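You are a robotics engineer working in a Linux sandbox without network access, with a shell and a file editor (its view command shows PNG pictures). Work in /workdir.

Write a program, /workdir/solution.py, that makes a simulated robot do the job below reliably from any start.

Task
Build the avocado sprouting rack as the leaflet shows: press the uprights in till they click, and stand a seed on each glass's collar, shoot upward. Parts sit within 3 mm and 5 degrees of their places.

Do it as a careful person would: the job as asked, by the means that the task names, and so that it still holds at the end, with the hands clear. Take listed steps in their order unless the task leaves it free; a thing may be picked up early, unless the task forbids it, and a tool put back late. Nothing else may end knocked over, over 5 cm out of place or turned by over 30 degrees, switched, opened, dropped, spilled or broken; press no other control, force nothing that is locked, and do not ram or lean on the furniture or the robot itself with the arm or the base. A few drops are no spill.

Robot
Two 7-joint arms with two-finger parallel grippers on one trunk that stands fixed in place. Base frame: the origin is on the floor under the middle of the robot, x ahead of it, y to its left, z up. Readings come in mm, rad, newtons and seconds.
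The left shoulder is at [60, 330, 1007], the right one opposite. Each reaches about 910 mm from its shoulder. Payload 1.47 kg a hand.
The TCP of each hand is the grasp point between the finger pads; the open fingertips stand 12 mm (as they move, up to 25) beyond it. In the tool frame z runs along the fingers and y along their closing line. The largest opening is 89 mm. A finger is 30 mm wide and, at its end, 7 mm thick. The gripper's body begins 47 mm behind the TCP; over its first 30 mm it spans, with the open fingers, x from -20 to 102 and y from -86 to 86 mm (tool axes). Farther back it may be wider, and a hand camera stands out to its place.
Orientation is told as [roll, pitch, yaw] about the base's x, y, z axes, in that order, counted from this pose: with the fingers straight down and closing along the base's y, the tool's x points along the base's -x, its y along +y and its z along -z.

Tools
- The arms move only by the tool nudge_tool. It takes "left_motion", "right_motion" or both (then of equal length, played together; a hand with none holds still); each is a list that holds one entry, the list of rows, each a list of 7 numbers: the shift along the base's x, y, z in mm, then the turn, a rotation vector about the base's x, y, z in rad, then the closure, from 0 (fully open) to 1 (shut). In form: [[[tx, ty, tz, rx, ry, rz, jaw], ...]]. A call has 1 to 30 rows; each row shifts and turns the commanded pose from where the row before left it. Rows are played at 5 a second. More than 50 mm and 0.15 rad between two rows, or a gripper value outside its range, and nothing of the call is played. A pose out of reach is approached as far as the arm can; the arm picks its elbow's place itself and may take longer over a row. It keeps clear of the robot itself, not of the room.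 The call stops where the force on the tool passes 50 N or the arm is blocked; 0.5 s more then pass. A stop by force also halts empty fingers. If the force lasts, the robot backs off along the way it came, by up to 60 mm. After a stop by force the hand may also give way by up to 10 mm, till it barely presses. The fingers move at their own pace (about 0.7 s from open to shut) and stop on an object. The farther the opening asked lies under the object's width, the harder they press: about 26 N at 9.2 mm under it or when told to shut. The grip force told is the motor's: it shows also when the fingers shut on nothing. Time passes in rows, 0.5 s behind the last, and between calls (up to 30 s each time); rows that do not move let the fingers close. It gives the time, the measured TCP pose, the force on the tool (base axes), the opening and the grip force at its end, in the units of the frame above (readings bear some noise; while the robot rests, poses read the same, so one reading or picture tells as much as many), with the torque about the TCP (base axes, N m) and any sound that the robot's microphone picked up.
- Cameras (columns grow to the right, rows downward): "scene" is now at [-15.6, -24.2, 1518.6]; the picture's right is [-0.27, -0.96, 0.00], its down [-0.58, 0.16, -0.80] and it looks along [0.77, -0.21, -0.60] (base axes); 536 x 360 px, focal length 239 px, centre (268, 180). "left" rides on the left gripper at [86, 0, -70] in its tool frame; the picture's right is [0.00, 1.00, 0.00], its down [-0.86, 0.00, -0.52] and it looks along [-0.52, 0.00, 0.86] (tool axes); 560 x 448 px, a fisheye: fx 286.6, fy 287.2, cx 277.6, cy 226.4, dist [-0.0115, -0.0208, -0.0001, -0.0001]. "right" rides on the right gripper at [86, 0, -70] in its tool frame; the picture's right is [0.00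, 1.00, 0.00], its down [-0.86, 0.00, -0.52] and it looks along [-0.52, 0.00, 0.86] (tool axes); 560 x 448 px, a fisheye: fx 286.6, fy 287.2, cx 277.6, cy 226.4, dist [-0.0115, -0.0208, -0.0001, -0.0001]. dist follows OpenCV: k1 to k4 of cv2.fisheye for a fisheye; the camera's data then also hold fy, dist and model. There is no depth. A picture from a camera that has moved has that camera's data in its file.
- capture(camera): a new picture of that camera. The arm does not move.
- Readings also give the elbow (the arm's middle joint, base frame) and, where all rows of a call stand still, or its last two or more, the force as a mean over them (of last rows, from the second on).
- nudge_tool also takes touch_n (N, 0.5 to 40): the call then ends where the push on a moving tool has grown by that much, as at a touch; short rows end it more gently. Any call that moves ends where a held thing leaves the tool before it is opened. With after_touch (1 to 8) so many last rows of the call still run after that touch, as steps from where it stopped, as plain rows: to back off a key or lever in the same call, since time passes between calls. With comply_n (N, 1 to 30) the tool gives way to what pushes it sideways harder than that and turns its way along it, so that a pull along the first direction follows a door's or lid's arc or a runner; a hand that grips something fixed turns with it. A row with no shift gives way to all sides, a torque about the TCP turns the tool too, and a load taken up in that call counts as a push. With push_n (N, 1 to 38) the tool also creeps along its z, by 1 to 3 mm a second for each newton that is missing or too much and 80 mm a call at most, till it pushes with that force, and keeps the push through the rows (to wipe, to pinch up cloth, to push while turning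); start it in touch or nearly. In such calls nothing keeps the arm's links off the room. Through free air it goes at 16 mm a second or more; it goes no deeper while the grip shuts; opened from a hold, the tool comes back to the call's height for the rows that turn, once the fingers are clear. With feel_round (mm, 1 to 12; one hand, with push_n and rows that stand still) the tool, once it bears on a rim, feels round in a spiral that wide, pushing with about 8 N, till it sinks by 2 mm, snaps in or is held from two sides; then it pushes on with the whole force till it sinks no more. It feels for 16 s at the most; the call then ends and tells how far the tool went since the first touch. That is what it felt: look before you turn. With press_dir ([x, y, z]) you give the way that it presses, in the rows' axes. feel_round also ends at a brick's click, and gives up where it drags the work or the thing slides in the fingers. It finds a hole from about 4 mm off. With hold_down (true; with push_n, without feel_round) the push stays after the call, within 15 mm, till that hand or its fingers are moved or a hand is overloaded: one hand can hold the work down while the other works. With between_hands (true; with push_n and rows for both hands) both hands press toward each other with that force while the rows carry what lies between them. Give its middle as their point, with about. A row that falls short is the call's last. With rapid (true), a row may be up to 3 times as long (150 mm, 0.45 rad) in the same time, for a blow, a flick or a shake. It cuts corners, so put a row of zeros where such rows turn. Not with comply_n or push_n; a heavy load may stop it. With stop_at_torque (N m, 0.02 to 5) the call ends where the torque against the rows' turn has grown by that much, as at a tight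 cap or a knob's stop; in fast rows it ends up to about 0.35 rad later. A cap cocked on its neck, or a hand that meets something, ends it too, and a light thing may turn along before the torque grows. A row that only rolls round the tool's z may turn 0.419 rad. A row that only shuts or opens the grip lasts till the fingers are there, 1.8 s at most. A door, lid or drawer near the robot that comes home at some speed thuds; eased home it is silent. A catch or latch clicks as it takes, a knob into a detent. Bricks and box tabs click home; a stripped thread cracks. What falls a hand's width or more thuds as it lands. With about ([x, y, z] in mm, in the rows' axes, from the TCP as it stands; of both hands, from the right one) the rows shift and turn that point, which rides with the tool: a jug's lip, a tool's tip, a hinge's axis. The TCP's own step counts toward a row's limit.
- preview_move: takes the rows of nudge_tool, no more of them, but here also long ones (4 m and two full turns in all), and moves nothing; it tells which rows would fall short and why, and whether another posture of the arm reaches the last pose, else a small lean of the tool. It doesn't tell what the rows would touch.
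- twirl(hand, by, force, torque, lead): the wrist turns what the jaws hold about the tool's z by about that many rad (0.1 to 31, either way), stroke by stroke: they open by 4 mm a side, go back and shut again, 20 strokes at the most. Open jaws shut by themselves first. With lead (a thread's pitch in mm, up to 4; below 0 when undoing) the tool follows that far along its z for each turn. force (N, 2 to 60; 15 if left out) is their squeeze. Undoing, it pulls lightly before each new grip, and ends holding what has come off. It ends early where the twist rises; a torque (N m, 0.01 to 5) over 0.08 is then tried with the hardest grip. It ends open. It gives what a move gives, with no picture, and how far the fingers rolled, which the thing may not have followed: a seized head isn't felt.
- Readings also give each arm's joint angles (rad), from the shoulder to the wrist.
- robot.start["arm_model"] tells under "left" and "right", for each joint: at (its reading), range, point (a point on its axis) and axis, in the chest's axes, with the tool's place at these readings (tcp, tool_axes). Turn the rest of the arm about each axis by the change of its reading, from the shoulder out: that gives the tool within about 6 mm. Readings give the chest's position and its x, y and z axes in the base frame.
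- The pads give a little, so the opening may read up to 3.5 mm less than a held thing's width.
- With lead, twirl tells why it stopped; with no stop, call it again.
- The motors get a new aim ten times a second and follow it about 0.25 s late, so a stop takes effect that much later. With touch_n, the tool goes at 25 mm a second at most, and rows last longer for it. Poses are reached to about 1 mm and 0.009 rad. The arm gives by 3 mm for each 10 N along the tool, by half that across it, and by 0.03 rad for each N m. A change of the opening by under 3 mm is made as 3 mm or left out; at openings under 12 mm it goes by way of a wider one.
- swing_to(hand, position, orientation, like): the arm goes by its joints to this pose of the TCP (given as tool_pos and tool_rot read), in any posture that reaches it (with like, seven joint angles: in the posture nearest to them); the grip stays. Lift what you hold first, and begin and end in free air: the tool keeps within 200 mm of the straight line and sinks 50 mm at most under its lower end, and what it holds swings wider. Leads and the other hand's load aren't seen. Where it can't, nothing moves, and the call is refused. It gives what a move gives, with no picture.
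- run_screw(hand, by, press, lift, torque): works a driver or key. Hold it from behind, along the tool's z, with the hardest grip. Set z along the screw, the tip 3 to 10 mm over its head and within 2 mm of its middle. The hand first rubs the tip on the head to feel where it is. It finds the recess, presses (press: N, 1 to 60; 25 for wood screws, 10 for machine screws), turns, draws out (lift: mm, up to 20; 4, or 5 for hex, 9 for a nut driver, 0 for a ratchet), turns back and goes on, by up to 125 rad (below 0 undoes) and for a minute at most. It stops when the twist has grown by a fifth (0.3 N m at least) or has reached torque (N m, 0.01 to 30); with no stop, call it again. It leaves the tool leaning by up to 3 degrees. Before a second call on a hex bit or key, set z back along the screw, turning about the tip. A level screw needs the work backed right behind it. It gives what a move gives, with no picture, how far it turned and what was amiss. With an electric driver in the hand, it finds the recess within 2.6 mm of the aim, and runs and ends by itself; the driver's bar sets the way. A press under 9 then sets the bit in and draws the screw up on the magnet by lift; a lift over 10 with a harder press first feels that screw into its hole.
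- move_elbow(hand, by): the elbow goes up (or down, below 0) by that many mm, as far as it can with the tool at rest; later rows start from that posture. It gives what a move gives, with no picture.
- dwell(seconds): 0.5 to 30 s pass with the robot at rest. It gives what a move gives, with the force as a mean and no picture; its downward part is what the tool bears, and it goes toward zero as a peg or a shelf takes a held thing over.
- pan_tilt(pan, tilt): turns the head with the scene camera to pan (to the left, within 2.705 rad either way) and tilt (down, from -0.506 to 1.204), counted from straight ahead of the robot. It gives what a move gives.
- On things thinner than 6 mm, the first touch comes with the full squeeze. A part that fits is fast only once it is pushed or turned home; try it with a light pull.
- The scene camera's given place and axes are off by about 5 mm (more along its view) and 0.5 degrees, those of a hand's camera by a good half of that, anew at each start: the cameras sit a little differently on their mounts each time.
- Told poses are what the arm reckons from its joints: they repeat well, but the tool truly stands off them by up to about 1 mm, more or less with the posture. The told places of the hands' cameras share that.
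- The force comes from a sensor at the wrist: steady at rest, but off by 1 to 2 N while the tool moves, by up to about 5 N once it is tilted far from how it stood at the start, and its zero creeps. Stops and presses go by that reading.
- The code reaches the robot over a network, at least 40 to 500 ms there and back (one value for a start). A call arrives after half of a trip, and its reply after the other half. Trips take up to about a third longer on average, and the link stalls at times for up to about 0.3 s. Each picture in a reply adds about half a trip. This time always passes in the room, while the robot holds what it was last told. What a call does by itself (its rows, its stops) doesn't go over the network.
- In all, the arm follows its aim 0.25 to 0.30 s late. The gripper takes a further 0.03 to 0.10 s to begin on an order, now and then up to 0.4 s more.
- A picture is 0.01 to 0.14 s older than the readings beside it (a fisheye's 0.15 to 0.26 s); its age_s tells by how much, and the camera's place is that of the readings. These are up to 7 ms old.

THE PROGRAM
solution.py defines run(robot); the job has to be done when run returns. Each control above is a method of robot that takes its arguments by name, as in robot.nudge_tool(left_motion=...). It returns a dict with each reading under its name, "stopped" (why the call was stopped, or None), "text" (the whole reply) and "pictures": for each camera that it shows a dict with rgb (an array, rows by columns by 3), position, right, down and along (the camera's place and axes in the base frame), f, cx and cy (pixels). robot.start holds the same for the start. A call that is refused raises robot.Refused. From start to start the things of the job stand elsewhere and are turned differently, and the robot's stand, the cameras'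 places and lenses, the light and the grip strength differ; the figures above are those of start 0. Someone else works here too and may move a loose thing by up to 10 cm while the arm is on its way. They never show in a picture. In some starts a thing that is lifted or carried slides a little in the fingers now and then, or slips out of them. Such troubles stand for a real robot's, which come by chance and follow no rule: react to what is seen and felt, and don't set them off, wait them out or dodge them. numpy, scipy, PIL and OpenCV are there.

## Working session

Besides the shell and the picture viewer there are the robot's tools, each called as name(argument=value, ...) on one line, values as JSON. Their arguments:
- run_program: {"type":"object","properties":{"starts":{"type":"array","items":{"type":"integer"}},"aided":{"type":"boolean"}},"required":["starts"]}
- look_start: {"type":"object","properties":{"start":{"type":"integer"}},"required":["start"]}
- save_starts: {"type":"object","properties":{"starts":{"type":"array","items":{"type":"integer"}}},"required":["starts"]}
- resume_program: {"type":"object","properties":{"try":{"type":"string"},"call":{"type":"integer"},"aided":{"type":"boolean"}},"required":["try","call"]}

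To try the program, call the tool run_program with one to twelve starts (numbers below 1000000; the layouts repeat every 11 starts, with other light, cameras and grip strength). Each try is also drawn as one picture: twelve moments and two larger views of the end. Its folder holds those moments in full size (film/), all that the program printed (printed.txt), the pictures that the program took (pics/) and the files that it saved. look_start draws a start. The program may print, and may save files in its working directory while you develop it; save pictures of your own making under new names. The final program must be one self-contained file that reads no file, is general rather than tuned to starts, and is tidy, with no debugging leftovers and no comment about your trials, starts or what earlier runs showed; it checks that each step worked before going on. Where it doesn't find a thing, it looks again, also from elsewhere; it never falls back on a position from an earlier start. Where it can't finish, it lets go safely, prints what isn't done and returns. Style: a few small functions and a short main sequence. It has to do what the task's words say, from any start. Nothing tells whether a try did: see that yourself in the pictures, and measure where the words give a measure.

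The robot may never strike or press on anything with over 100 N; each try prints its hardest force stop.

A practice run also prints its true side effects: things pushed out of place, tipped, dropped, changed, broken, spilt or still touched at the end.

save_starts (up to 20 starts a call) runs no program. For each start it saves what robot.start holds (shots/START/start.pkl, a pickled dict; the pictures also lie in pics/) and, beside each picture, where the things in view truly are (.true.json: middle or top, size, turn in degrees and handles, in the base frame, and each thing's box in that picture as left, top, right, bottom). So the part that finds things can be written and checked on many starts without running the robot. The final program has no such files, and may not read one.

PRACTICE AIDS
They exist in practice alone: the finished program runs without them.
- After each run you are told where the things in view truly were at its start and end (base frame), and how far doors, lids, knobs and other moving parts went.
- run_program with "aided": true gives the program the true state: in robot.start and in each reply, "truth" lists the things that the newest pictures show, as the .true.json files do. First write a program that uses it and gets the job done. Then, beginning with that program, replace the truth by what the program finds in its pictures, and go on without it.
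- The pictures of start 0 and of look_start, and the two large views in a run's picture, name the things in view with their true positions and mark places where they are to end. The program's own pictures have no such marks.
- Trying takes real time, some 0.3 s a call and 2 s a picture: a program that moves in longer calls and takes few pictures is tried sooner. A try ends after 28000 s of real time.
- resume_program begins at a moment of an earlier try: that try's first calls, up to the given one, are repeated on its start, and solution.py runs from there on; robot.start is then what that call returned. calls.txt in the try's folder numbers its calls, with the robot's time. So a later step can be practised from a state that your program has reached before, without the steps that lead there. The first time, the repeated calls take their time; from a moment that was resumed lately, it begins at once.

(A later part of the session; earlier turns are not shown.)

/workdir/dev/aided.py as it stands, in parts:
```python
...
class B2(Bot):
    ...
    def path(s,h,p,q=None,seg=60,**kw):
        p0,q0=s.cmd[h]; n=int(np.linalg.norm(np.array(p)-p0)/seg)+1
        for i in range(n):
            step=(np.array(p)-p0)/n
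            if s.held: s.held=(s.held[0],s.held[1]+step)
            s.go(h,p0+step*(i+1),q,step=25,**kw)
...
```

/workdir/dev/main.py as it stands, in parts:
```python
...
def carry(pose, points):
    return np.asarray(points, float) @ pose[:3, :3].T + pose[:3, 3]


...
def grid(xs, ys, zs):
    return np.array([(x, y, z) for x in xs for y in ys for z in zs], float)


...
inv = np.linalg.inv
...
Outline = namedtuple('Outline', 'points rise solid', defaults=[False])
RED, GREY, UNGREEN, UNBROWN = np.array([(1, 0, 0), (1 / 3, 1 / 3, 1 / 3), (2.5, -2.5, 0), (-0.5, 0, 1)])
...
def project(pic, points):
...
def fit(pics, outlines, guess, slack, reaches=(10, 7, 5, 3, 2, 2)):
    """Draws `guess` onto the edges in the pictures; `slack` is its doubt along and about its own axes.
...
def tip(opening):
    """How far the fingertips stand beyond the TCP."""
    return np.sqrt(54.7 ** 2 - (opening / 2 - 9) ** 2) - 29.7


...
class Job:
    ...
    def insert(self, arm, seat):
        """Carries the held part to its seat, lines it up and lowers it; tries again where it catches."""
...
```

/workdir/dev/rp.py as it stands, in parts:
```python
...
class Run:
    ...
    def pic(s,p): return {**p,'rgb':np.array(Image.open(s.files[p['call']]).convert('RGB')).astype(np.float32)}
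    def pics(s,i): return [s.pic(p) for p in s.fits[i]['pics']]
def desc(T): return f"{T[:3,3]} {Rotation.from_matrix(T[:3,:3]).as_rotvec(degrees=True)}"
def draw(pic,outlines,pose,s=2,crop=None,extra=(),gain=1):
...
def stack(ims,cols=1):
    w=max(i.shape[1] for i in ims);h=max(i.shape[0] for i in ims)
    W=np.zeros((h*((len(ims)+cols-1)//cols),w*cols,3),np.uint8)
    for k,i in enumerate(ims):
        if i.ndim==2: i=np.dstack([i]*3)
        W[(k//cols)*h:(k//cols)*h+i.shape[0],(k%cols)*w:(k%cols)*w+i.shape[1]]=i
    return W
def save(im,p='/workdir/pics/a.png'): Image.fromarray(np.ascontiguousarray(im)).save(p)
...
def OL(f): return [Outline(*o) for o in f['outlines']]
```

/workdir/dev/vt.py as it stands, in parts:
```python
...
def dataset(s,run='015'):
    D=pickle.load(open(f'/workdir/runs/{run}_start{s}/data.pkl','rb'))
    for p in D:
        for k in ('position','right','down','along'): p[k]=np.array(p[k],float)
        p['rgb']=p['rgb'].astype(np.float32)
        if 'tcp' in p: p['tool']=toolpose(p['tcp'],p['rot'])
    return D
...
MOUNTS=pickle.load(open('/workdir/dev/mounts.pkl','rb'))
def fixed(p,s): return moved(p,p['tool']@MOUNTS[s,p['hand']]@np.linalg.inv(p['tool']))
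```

View /workdir/pics/a.png

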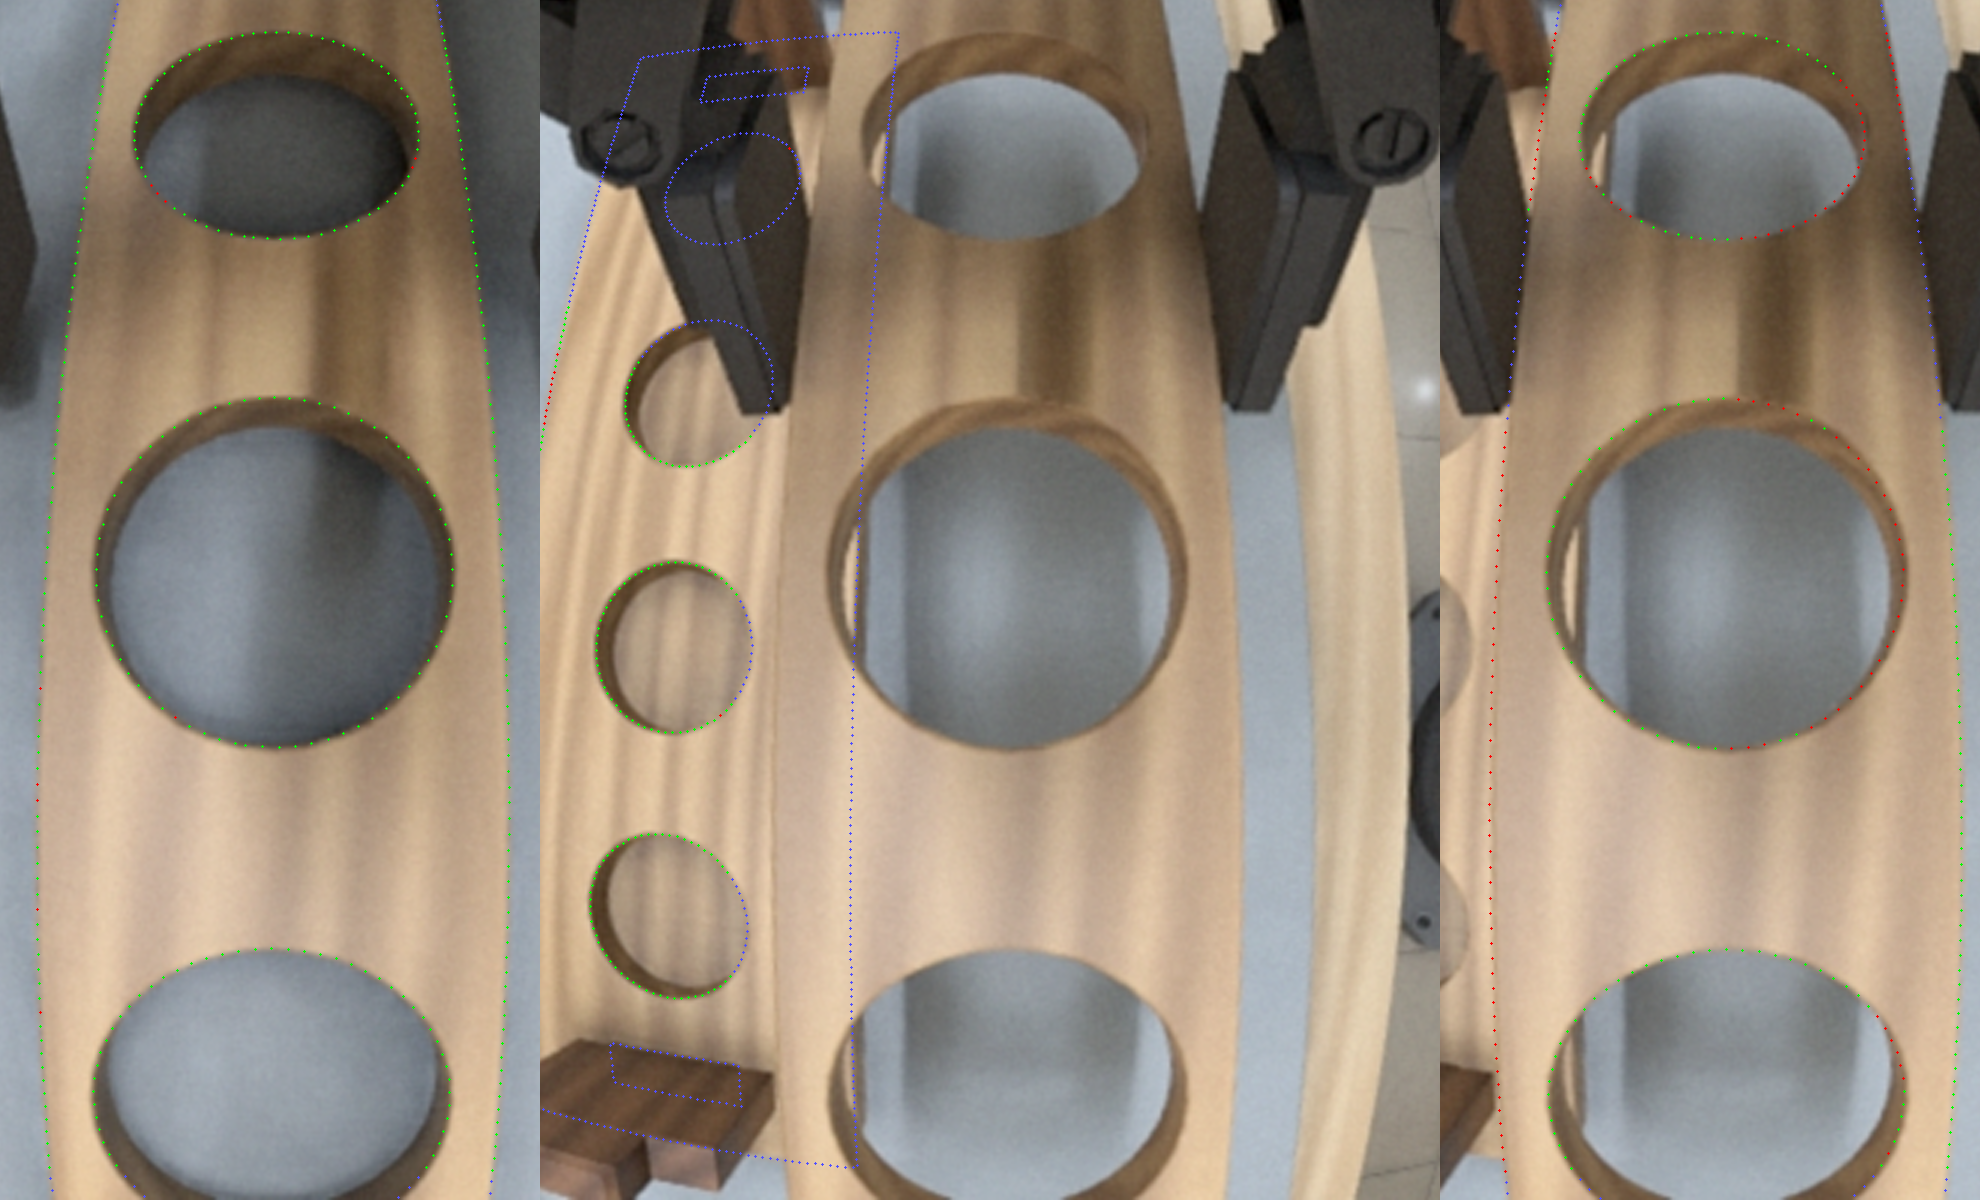

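```bash
cd /workdir && cat > /tmp/cal.py <<'E'
import sys; sys.path.insert(0,'/workdir/dev')
import vt
from rp import *
np.set_printoptions(precision=1)
DS={s:vt.dataset(s) for s in range(11,21)}
A={}
for s,D in DS.items():
  for h in ('left','right'):
    out=[]
    for p in D:
        if p.get('hand')==h and p['tag'] in ('top88','az','top45','slot'):
            w=p['width']; end=tip(w)-2.2; half=w/2
            pads=[Outline(grid((-13.4,15.6),(k*half,k*(half+7.4)),(end-20,end)),GREY) for k in (1,-1)]
            q={**vt.fixed(p,s),'blockers':[]}
            seen,share=fit([q],pads,p['tool'],(5,5,5,.01,.01,.01),(20,14,10,6,4,2,2))
            e=(inv(p['tool'])@seen)[:3,3]; out.append(f"{p['tag']} {e} {share:.2f}"); A.setdefault(p['tag'],[]).append(e)
    print(s,h,*out,'| mount',desc(vt.MOUNTS[s,h]))
for k,v in A.items(): print(k,np.round(np.mean(v,0),2).tolist(),np.round(np.std(v,0),2).tolist())
E
python3 /tmp/cal.py
```

```text
11 left top88 [-0.   0.3  0.2] 0.66 top45 [-0.4  0.3  0.2] 0.66 az [-0.8 -0.1  0. ] 0.62 slot [ 0.5  0.4 -0.7] 0.55 | mount [-3.2  2.3  3.6] [-0.1 -0.2  0.1]
11 right top88 [ 0.1 -0.6 -0.4] 0.69 top45 [-0.4 -0.6  0.1] 0.70 az [ 0.1 -0.7 -0.5] 0.62 slot [-0.6 -0.4  0.4] 0.63 | mount [ 2.6  3.4 -1.2] [-0.1 -0.3 -0. ]
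12 left top88 [ 0.1 -0.6  1.4] 0.67 top45 [-0.3 -0.7  1.5] 0.69 az [-0.6 -0.2  1.3] 0.63 slot [-0.1 -0.6  1.2] 0.64 | mount [-0.4 -1.4  3.1] [-0.2  0.   0. ]
12 right top88 [0.5 0.8 0.2] 0.69 top45 [0.1 0.8 0.3] 0.68 az [-0.1  0.5 -0.2] 0.62 slot [-0.4  1.1  0.5] 0.74 | mount [2.2 1.1 0. ] [-0.   0.2 -0. ]
13 left top88 [-0.1  0.2  0.5] 0.65 top45 [-0.6  0.3  0.6] 0.66 az [-1.6  0.9  0.4] 0.65 slot [-0.4  0.3  0.4] 0.58 | mount [ 1.4  0.1 -3.4] [-0.5 -0.3  0. ]
13 right top88 [ 0.4  1.9 -0.7] 0.65 top45 [-0.3  1.8 -0.1] 0.70 az [-0.5  1.2 -0.8] 0.61 slot [ 0.1  1.5 -0.2] 0.69 | mount [ 1.1 -1.7 -0.3] [ 0.3 -0.1 -0. ]
14 left top88 [-0.8  0.2 -0.2] 0.64 top45 [-1.2  0.1 -0.5] 0.61 az [-0.7  0.1  0.2] 0.63 slot [-1.1  0.5 -1.2] 0.60 | mount [-3.7 -1.3 -0.1] [-0.1 -0.1  0. ]
14 right top88 [-0.  -0.1 -0.4] 0.68 top45 [-0.5 -0.2 -0.2] 0.67 az [ 0.   0.  -0.1] 0.64 slot [-0.7 -0.5  0.2] 0.62 | mount [ 0.6  4.2 -6.1] [ 0.1 -0.1 -0.1]
15 left top88 [-0.1 -0.1  0. ] 0.66 top45 [-0.4  0.   0.1] 0.66 az [-1.1 -0.8  0. ] 0.65 slot [-0.1 -0.3  0.1] 0.64 | mount [-2.2  0.1  0. ] [-0.4  0.   0.1]
15 right top88 [ 0.2 -0.1 -0.5] 0.67 top45 [-0.3 -0.5 -0.5] 0.69 az [ 0.  -0.8  0.2] 0.62 slot [-0.  -0.2 -0.4] 0.66 | mount [-2.2 -1.9  3.5] [-0.4 -0.  -0.2]
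16 left top88 [-0.8  0.6  0.1] 0.63 top45 [-1.   0.6  0. ] 0.66 az [0.3 0.3 0.2] 0.63 slot [-0.9  0.8  0.4] 0.65 | mount [ 1.9 -1.6 -3.2] [ 0.3 -0.2  0.3]
16 right top88 [ 0.3  0.2 -0.9] 0.64 top45 [ 0.2  0.1 -1. ] 0.65 az [ 0.8  0.8 -0.7] 0.63 slot [ 0.2  0.3 -0.9] 0.68 | mount [-1.1  0.1 -0.6] [-0.   0.1  0.4]
17 left top88 [0.2 1.  0.1] 0.67 top45 [ 0.3  0.9 -0.2] 0.67 az [0.4 0.1 0.3] 0.64 slot [ 0.1  1.  -0.2] 0.64 | mount [-1.4 -0.8 -2.3] [-0.  -0.3 -0.3]
17 right top88 [-0.2  0.   0.1] 0.63 top45 [-0.7 -0.   0. ] 0.68 az [0.2 0.4 0.8] 0.64 slot [-0.1  0.1 -0.5] 0.72 | mount [1.7 2.8 0.8] [ 0.  -0.1 -0.3]
18 left top88 [-0.  -0.6  0.6] 0.70 top45 [-0.5 -0.7  1. ] 0.69 az [-0.8 -0.5  0.6] 0.65 slot [0.5 0.4 0.1] 0.63 | mount [-2.  -0.5  0.8] [-0.5  0.1  0.1]
18 right top88 [ 1.2 -0.1 -0.9] 0.66 top45 [ 0.9 -0.1 -0.9] 0.70 az [ 0.9 -0.6 -0.7] 0.61 slot [ 0.9  0.2 -0.7] 0.66 | mount [-1.  -0.5  4.2] [-0.  -0.3  0.1]
19 left top88 [ 0.3  0.9 -0.2] 0.65 top45 [ 0.   0.9 -0. ] 0.66 az [0.7 0.4 0.4] 0.62 slot [ 0.4  0.8 -1. ] 0.63 | mount [0.1 0.  1.2] [-0.3 -0.4  0. ]
19 right top88 [0.3 1.2 0.8] 0.67 top45 [0.1 1.4 0.7] 0.67 az [0.3 1.9 1. ] 0.64 slot [ 0.3  1.2 -0.1] 0.67 | mount [-4.9  3.8  5.4] [-0.1 -0.5  0.2]
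20 left top88 [-0.4  0.7 -0.2] 0.66 top45 [-0.5  0.7 -0.4] 0.65 az [-0.5  1.8 -0.5] 0.59 slot [-0.3  0.6 -0.6] 0.68 | mount [-0.1 -1.1 -3.1] [-0.   0.1  0.2]
20 right top88 [-0.2  0.7  0.6] 0.67 top45 [-0.3  0.6  0.2] 0.66 az [-0.5  1.1 -0.8] 0.64 slot [-0.4  0.5  0.6] 0.65 | mount [ 1.   2.3 -2.4] [-0.3 -0.1 -0.3]
top88 [0.05, 0.32, 0.0] [0.43, 0.63, 0.58]
top45 [-0.29, 0.29, 0.04] [0.46, 0.67, 0.58]
az [-0.18, 0.29, 0.06] [0.64, 0.79, 0.59]
slot [-0.11, 0.39, -0.14] [0.49, 0.57, 0.61]
```

```bash
cd /workdir && cat > /tmp/cal2.py <<'E'
import sys; sys.path.insert(0,'/workdir/dev')
from rp import *
R=Run('018'); done=set()
for i,f in enumerate(R.fits):
    q=f['pics'][0]
    if q['call'] in done or q['cam']!='right' or f['who'] not in('calibrate','pick','check_seated','measure'): continue
    done.add(q['call']); p={**R.pic(q),'blockers':[]}
    w=p['opening']; end=tip(w)-2.2; half=w/2
    pads=[Outline(grid((-13.4,15.6),(k*half,k*(half+7.4)),(end-20,end)),GREY) for k in (1,-1)]
    out=[]
    for ol in (pads,pads[:1],pads[1:]):
        seen,share=fit([p],ol,p['tool'],(5,5,5,.01,.01,.01) if len(ol)==2 else (.01,5,.01,.01,.01,.01),(6,4,2,2))
        out.append(f"{(inv(p['tool'])@seen)[:3,3]} {share:.2f}")
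    print(i,f['who'],f['part'],w,*out, (inv(p['tool'])@np.r_[p['position'],1])[:3], p['age_s'])
E
python3 /tmp/cal2.py
```

```text
1 calibrate None 88.8 [-0.4 -0.1 -1. ] 0.66 [-0.  -0.1 -0. ] 0.58 [ 0.   0.2 -0. ] 0.38 [ 85.8   1.1 -71.4] 0.229
2 pick upright 30.0 [-1.2 -0.5 -0. ] 0.59 [ 0.  -0.5  0. ] 0.50 [-0.  -0.3 -0. ] 0.71 [ 86.2   1.  -69.9] 0.212
3 pick upright 30.0 [-0.7 -0.7  0.6] 0.58 [-0.  -0.7 -0. ] 0.67 [-0.  -0.6 -0. ] 0.41 [ 85.8   0.9 -70.1] 0.208
6 measure upright 12.0 [ 5.1  1.3 -6.3] 0.39 [0.  1.8 0. ] 0.52 [0.  0.2 0. ] 0.27 [ 86.4   0.7 -70.2] 0.21
12 measure upright 12.0 [ 4.9  1.5 -6.2] 0.39 [0. 2. 0.] 0.48 [0.  0.5 0. ] 0.26 [ 86.    0.9 -69.8] 0.217
16 check_seated upright 0.0 [-3.2  0.7  3.8] 0.36 [-0.  -1.7  0. ] 0.57 [-0.   0.8 -0. ] 0.61 [ 86.2   0.9 -70.3] 0.205
26 pick rail 76.0 [-0.6 -1.6  0.3] 0.63 [ 0.  -1.9  0. ] 0.63 [-0.  -1.4 -0. ] 0.61 [ 86.   -0.4 -70.2] 0.218
27 pick rail 76.0 [-0.7 -2.   0.6] 0.63 [ 0.  -2.3  0. ] 0.60 [-0.  -1.6 -0. ] 0.64 [ 85.9  -0.7 -69.9] 0.202
29 measure rail 58.0 [-0.7 -1.9 -1.3] 0.41 [ 0.  -1.4 -0. ] 0.30 [-0.  -1.6 -0. ] 0.38 [ 86.   -0.8 -70. ] 0.211
33 check_seated rail 67.6 [-0.5 -2.1  0.1] 0.66 [-0.  -2.2  0. ] 0.70 [-0. -2. -0.] 0.64 [ 86.   -0.8 -69.9] 0.201
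123 pick collar 66.8 [-0.4 -0.1  0.4] 0.61 [ 0.  -0.3  0. ] 0.56 [-0.   0.1 -0. ] 0.66 [ 86.2   1.2 -70.2] 0.22
124 pick collar 66.8 [-0.2 -0.5  0.5] 0.58 [ 0.  -0.6  0. ] 0.53 [-0.  -0.4 -0. ] 0.62 [ 86.3   0.8 -70.3] 0.206
126 measure collar 48.8 [-1.9 -0.7  1.5] 0.53 [-0.  -1.2 -0. ] 0.52 [-0.   0.1 -0. ] 0.44 [ 85.8   0.6 -70.2] 0.23
130 check_seated collar 58.8 [-0.2 -1.  -0.8] 0.66 [-0. -1. -0.] 0.68 [-0. -1. -0.] 0.63 [ 86.1   0.1 -71. ] 0.204
131 pick collar 66.8 [-0.  -0.3  0.4] 0.65 [ 0.  -0.4  0. ] 0.57 [ 0.  -0.3  0. ] 0.65 [ 86.4   1.  -69.9] 0.232
132 pick collar 66.8 [-0.2 -0.2  0.8] 0.55 [-0.  -0.2  0. ] 0.44 [ 0.  -0.1  0. ] 0.56 [ 86.2   1.1 -69.8] 0.228
134 measure collar 48.8 [-2.8 -1.4  3.3] 0.54 [ 0.  -2.3  0. ] 0.53 [-0.  -0.4 -0. ] 0.50 [ 85.8  -0.1 -69.6] 0.219
138 check_seated collar 59.2 [-0.8 -1.1  0.3] 0.66 [-0.  -1.3 -0. ] 0.67 [-0.  -0.9 -0. ] 0.65 [ 85.7   0.4 -69.7] 0.232
139 pick collar 67.2 [-0.4 -0.3  0.2] 0.62 [-0.  -0.5  0. ] 0.68 [-0.  -0.2 -0. ] 0.59 [ 85.9   1.  -70. ] 0.208
140 pick collar 67.2 [-0.1 -0.4  0.3] 0.55 [ 0.  -0.4  0. ] 0.52 [-0.  -0.4 -0. ] 0.57 [ 86.2   0.9 -70.2] 0.204
142 measure collar 48.8 [-2.4 -1.3  2.5] 0.57 [ 0. -2.  0.] 0.59 [-0.  -0.5 -0. ] 0.52 [ 85.8   0.1 -69.7] 0.229
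146 check_seated collar 58.8 [-1.3 -1.2  0.9] 0.64 [-0.  -1.5 -0. ] 0.65 [-0.  -0.8 -0. ] 0.57 [ 85.6   0.1 -69.5] 0.232
147 pick collar 67.6 [-0.9 -1.4  0.2] 0.67 [-0.  -1.6 -0. ] 0.67 [-0.  -1.1 -0. ] 0.60 [ 85.7  -0.1 -70. ] 0.21
148 pick collar 67.6 [-1.1 -1.2  0.3] 0.54 [-0.  -1.6 -0. ] 0.52 [-0.  -0.7 -0. ] 0.47 [ 85.4   0.1 -70.1] 0.229
150 measure collar 48.4 [-2.3 -1.3  2.1] 0.50 [-0.  -1.9 -0. ] 0.47 [-0.  -0.6 -0. ] 0.43 [ 85.7  -0.  -69.8] 0.215
155 measure collar 48.4 [-2.4 -1.3  1.9] 0.53 [-0.  -1.8 -0. ] 0.45 [-0.  -0.6 -0. ] 0.43 [ 85.6   0.  -69.9] 0.214
160 measure collar 48.4 [-2.1 -1.2  2. ] 0.53 [ 0.  -1.8  0. ] 0.57 [-0.  -0.6 -0. ] 0.52 [ 85.9   0.1 -69.8] 0.222
164 check_seated collar 59.2 [-0.7 -1.1 -0.5] 0.66 [-0.  -1.1 -0. ] 0.58 [-0. -1. -0.] 0.56 [ 85.6   0.2 -70.4] 0.229
165 pick seed 54.4 [-0.3 -0.3  0.4] 0.65 [ 0.  -0.5  0. ] 0.61 [-0.  -0.2 -0. ] 0.64 [ 86.3   1.1 -69.8] 0.228
166 pick seed 54.4 [-0.3 -0.1  1. ] 0.55 [ 0.  -0.2  0. ] 0.59 [ 0. -0.  0.] 0.45 [ 86.3   1.3 -70. ] 0.208
168 measure seed 36.4 [-3.9 -1.1  4.3] 0.47 [-0.  -2.3 -0. ] 0.38 [-0.   0.3 -0. ] 0.34 [ 85.8   0.3 -70. ] 0.215
172 check_seated seed 45.6 [-1.1 -1.5 -0.8] 0.61 [-0.  -1.4 -0. ] 0.47 [-0.  -1.4 -0. ] 0.43 [ 85.8  -0.1 -70.5] 0.204
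173 pick seed 53.6 [-0.2 -0.2  0.4] 0.49 [-0.  -0.3  0. ] 0.64 [-0.  -0.1 -0. ] 0.31 [ 86.4   1.2 -70.1] 0.203
174 pick seed 53.6 [ 0.2 -0.2  0.3] 0.53 [-0.  -0.1  0. ] 0.44 [ 0.  -0.2  0. ] 0.58 [ 86.6   1.4 -70.2] 0.23
176 measure seed 36.0 [-3.2 -0.3  4. ] 0.55 [-0.  -1.1 -0. ] 0.55 [-0.   0.8 -0. ] 0.57 [ 86.3   1.1 -70.1] 0.229
180 check_seated seed 46.4 [-0.4 -0.3  0.4] 0.66 [ 0.  -0.4  0. ] 0.68 [-0.  -0.2 -0. ] 0.65 [ 86.2   1.2 -70.1] 0.215
181 pick seed 54.4 [-0.3 -0.6  0.7] 0.65 [ 0.  -0.7  0. ] 0.61 [-0.  -0.4 -0. ] 0.68 [ 86.3   0.7 -69.9] 0.23
182 pick seed 54.4 [-0.9 -0.7  1.3] 0.60 [ 0. -1.  0.] 0.50 [ 0.  -0.3  0. ] 0.68 [ 85.9   0.6 -69.5] 0.2
184 measure seed 36.4 [-3.8 -1.1  4.3] 0.49 [-0.  -1.9 -0. ] 0.50 [0.  0.3 0. ] 0.44 [ 85.7   0.3 -70.1] 0.2
188 check_seated seed 45.6 [-0.1 -1.3 -1. ] 0.63 [ 0.  -1.1  0. ] 0.67 [-0.  -1.4 -0. ] 0.72 [ 86.7   0.1 -70.7] 0.229
189 pick seed 53.6 [-0.2 -0.1  0.2] 0.65 [-0.  -0.1  0. ] 0.65 [-0.  -0.1 -0. ] 0.67 [ 86.2   1.3 -70. ] 0.201
190 pick seed 53.6 [-0.5 -0.   0.5] 0.61 [-0.  -0.2  0. ] 0.52 [-0.   0.1 -0. ] 0.69 [ 86.2   1.2 -69.8] 0.214
192 measure seed 36.4 [-3.6 -0.9  4.7] 0.53 [-0. -2. -0.] 0.45 [-0.   0.2 -0. ] 0.51 [ 86.1   0.6 -69.9] 0.201
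196 check_seated seed 45.6 [-1.1 -1.2 -0.2] 0.63 [-0.  -1.2 -0. ] 0.58 [-0.  -1.1 -0. ] 0.67 [ 85.6   0.2 -69.9] 0.213
```

```bash
cd /workdir && cat > /tmp/cal3.py <<'E'
import sys; sys.path.insert(0,'/workdir/dev')
import vt
from rp import *
np.set_printoptions(precision=1)
for s in range(11,21):
  D=vt.dataset(s)
  for h in ('left','right'):
    P=[p for p in D if p.get('hand')==h]
    d=np.array([p['position']-carry(p['tool'],(86,0,-70)) for p in P])
    A=np.vstack([np.c_[np.eye(3),p['tool'][:3,:3]] for p in P]); x=np.linalg.lstsq(A,d.ravel(),rcond=None)[0]
    R=np.array([Rotation.from_matrix(p['tool'][:3,:3].T@np.c_[p['right'],p['down'],p['along']]).as_rotvec(degrees=True) for p in P])
    print(s,h,'base d',d.mean(0),'sd',d.std(0),'| fit base',x[:3],'tool',x[3:],'res',np.round((A@x-d.ravel()).std(),2),'rot',np.round(R.mean(0),2).tolist(),np.round(R.std(0),2).tolist())
E
python3 /tmp/cal3.py
```

```text
11 left base d [1.2 0.5 0.2] sd [0.1 0.1 0.2] | fit base [0.6 0.6 0.5] tool [0.4 0.1 0.5] res 0.1 rot [-24.33, -24.42, 87.58] [0.02, 0.04, 0.02]
11 right base d [-0.6 -0.   0.7] sd [0.1 0.1 0.2] | fit base [-1.   0.2  0.8] tool [0.2 0.3 0.3] res 0.1 rot [-24.34, -24.41, 87.59] [0.02, 0.01, 0.04]
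12 left base d [1.  1.  0.1] sd [0.1 0.3 0.1] | fit base [-0.3  1.2 -0.7] tool [ 1.6  0.1 -0.2] res 0.1 rot [-24.49, -24.48, 87.5] [0.06, 0.03, 0.04]
12 right base d [-0.7 -0.5  1. ] sd [0.1 0.2 0.2] | fit base [-0.6 -0.8  1.6] tool [-0.4 -0.4  0.6] res 0.16 rot [-24.47, -24.45, 87.53] [0.03, 0.02, 0.03]
13 left base d [-0.1  1.1  0.2] sd [0.3 0.1 0.1] | fit base [-0.8  1.8  1.5] tool [0.2 0.7 1.6] res 0.13 rot [-24.43, -24.41, 87.61] [0.03, 0.03, 0.05]
13 right base d [ 0.3 -1.1  0.9] sd [0.2 0.2 0.1] | fit base [-0.3 -1.7 -0.8] tool [ 1.3 -0.6 -1.3] res 0.12 rot [-24.38, -24.39, 87.58] [0.02, 0.05, 0.02]
14 left base d [ 0.1 -1.1  0.2] sd [0.1 0.1 0.1] | fit base [-0.1 -0.9 -0. ] tool [ 0.3  0.2 -0.1] res 0.11 rot [-24.35, -24.39, 87.6] [0.04, 0.03, 0.02]
14 right base d [0.8 0.9 1. ] sd [0.1 0.2 0.2] | fit base [0.1 1.  0.7] tool [ 0.7  0.2 -0. ] res 0.18 rot [-24.39, -24.38, 87.65] [0.05, 0.03, 0.03]
15 left base d [1.2 0.5 0.1] sd [0.2 0.1 0.1] | fit base [ 1.4  1.  -1.3] tool [ 0.5  0.5 -1.4] res 0.14 rot [-24.31, -24.35, 87.56] [0.01, 0.05, 0.03]
15 right base d [-0.8 -0.1  0.8] sd [0.2 0.2 0.1] | fit base [-1.   0.1 -0.4] tool [ 0.8  0.2 -1. ] res 0.17 rot [-24.3, -24.34, 87.5] [0.04, 0.03, 0.03]
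16 left base d [ 0.4 -1.5  0.2] sd [0.2 0.1 0.1] | fit base [-0.1 -1.6 -0.9] tool [ 0.9 -0.1 -0.7] res 0.11 rot [-24.39, -24.36, 87.51] [0.03, 0.02, 0.04]
16 right base d [0.5 1.4 1.2] sd [0.2 0.1 0.1] | fit base [ 0.4  1.4 -0.3] tool [ 0.8 -0.  -1.3] res 0.1 rot [-24.41, -24.38, 87.52] [0.05, 0.02, 0.03]
17 left base d [ 1.  -1.4  0.2] sd [0.1 0.2 0.1] | fit base [ 1.1 -0.9  0.2] tool [-0.1  0.5 -0.1] res 0.16 rot [-24.45, -24.46, 87.57] [0.03, 0.05, 0.02]
17 right base d [0.2 1.3 1. ] sd [0.1 0.1 0.2] | fit base [ 0.3  1.4 -0.2] tool [ 0.4  0.1 -1.1] res 0.12 rot [-24.43, -24.49, 87.56] [0.04, 0.05, 0.03]
18 left base d [0.9 0.9 0.2] sd [0.1 0.3 0.1] | fit base [ 0.4  0.8 -0.6] tool [ 0.8 -0.1 -0.5] res 0.19 rot [-24.33, -24.4, 87.52] [0.02, 0.03, 0.02]
18 right base d [-0.7 -0.2  0.9] sd [0.2 0.2 0.2] | fit base [-0.9 -0.4 -0.6] tool [ 0.9 -0.1 -1.2] res 0.14 rot [-24.34, -24.39, 87.52] [0.04, 0.03, 0.05]
19 left base d [-0.1 -1.6  0.2] sd [0.1 0.2 0.1] | fit base [ 0.  -1.6  0.5] tool [-0.2  0.   0.2] res 0.15 rot [-24.34, -24.35, 87.52] [0.04, 0.02, 0.04]
19 right base d [1.1 1.  1.2] sd [0.1 0.1 0.1] | fit base [0.7 1.  1.1] tool [ 0.4 -0.   0.1] res 0.09 rot [-24.39, -24.34, 87.55] [0.02, 0.03, 0.03]
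20 left base d [-1.   0.4  0.3] sd [0.1 0.2 0.1] | fit base [-1.4  0.6  0.5] tool [0.3 0.2 0.3] res 0.12 rot [-24.36, -24.45, 87.55] [0.03, 0.03, 0.05]
20 right base d [ 1.3 -0.7  1. ] sd [0.2 0.1 0.1] | fit base [ 1.1 -1.2  0.5] tool [ 0.4 -0.5 -0.4] res 0.11 rot [-24.39, -24.42, 87.58] [0.05, 0.06, 0.03]
```

```bash
cd /workdir && python3 - <<'E'
import sys; sys.path.insert(0,'/workdir/dev')
from rp import *
R=Run('018')
ims=[]
for i in [124,126,134,150,155,130,138,164]:
    f=R.fits[i]; ims.append(draw(R.pics(i)[0],OL(f),f['result'][0],2,(185,140,375,390),gain=1.0))
save(stack(ims,4))
E
```

```text
(no output)
```

View /workdir/pics/a.png

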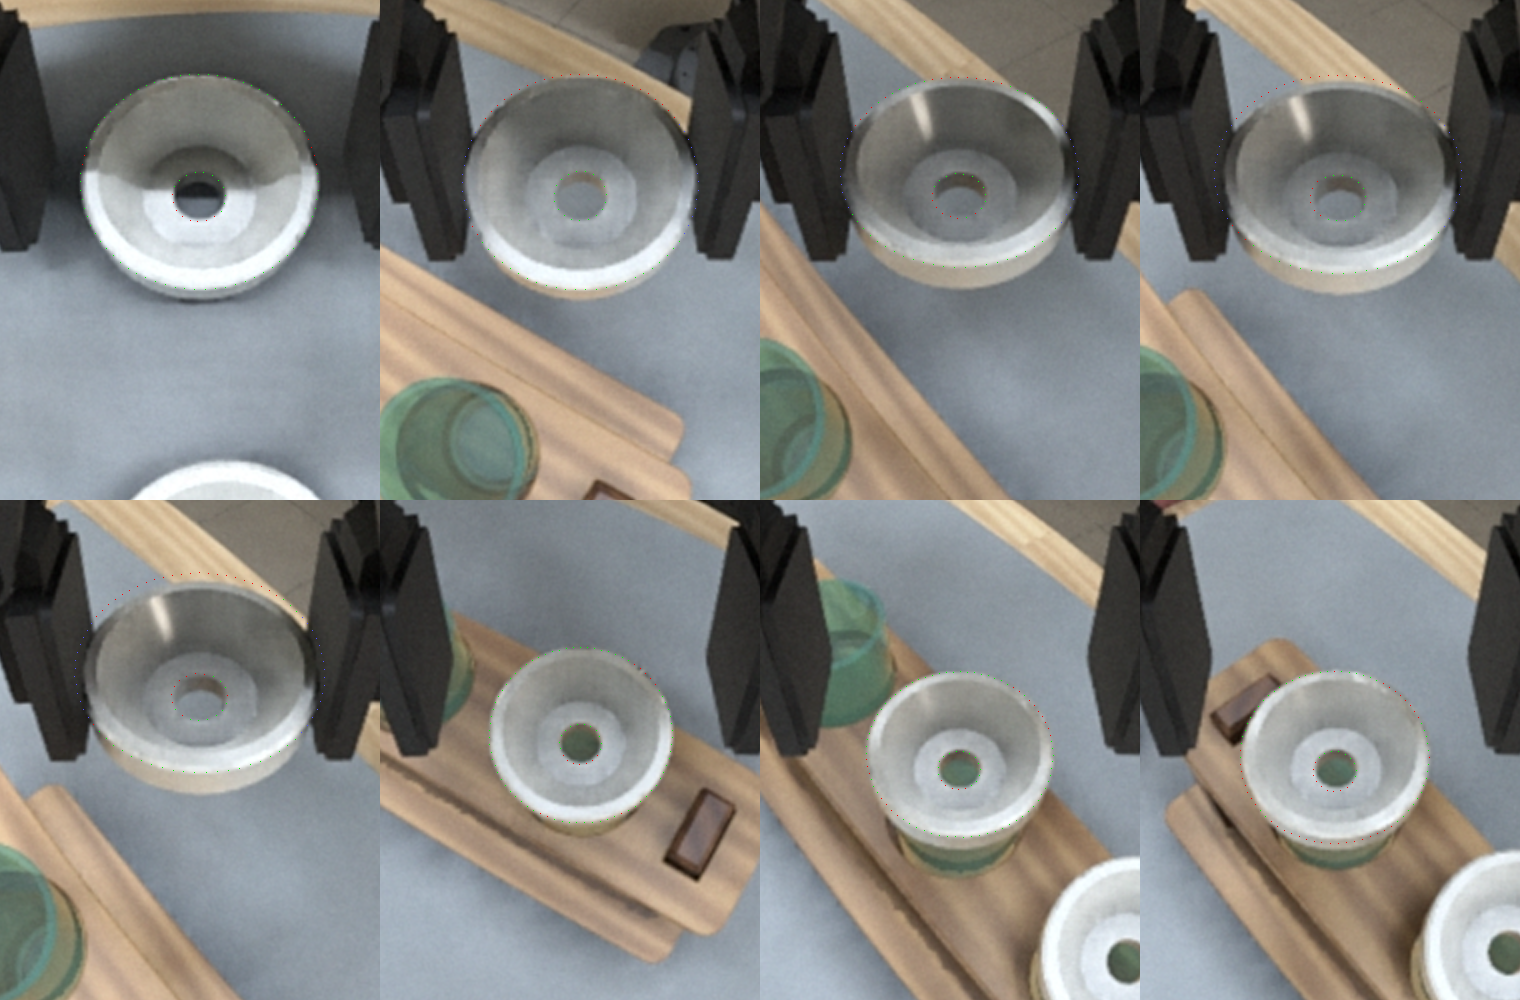

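```bash
cd /workdir && python3 - <<'E'
import sys; sys.path.insert(0,'/workdir/dev')
from rp import *
R=Run('018')
ims=[]
idx=[i for i,f in enumerate(R.fits) if f['who']=='measure' and f['part']=='upright'][::4]
for i in idx[1:]:
    f=R.fits[i]; P=R.pics(i)
    c=project(P[1],f['result'][0][:3,3]).astype(int); print(c)
    ims.append(draw(P[1],OL(f),f['result'][0],4,(max(0,c[0]-80),0,c[0]+80,140),gain=1.5))
    ims.append(draw(P[0],OL(f),f['result'][0],3,(210,200,350,390),gain=1.5))
save(stack(ims,2))
E
```

```text
[276  51]
[275  44]
```

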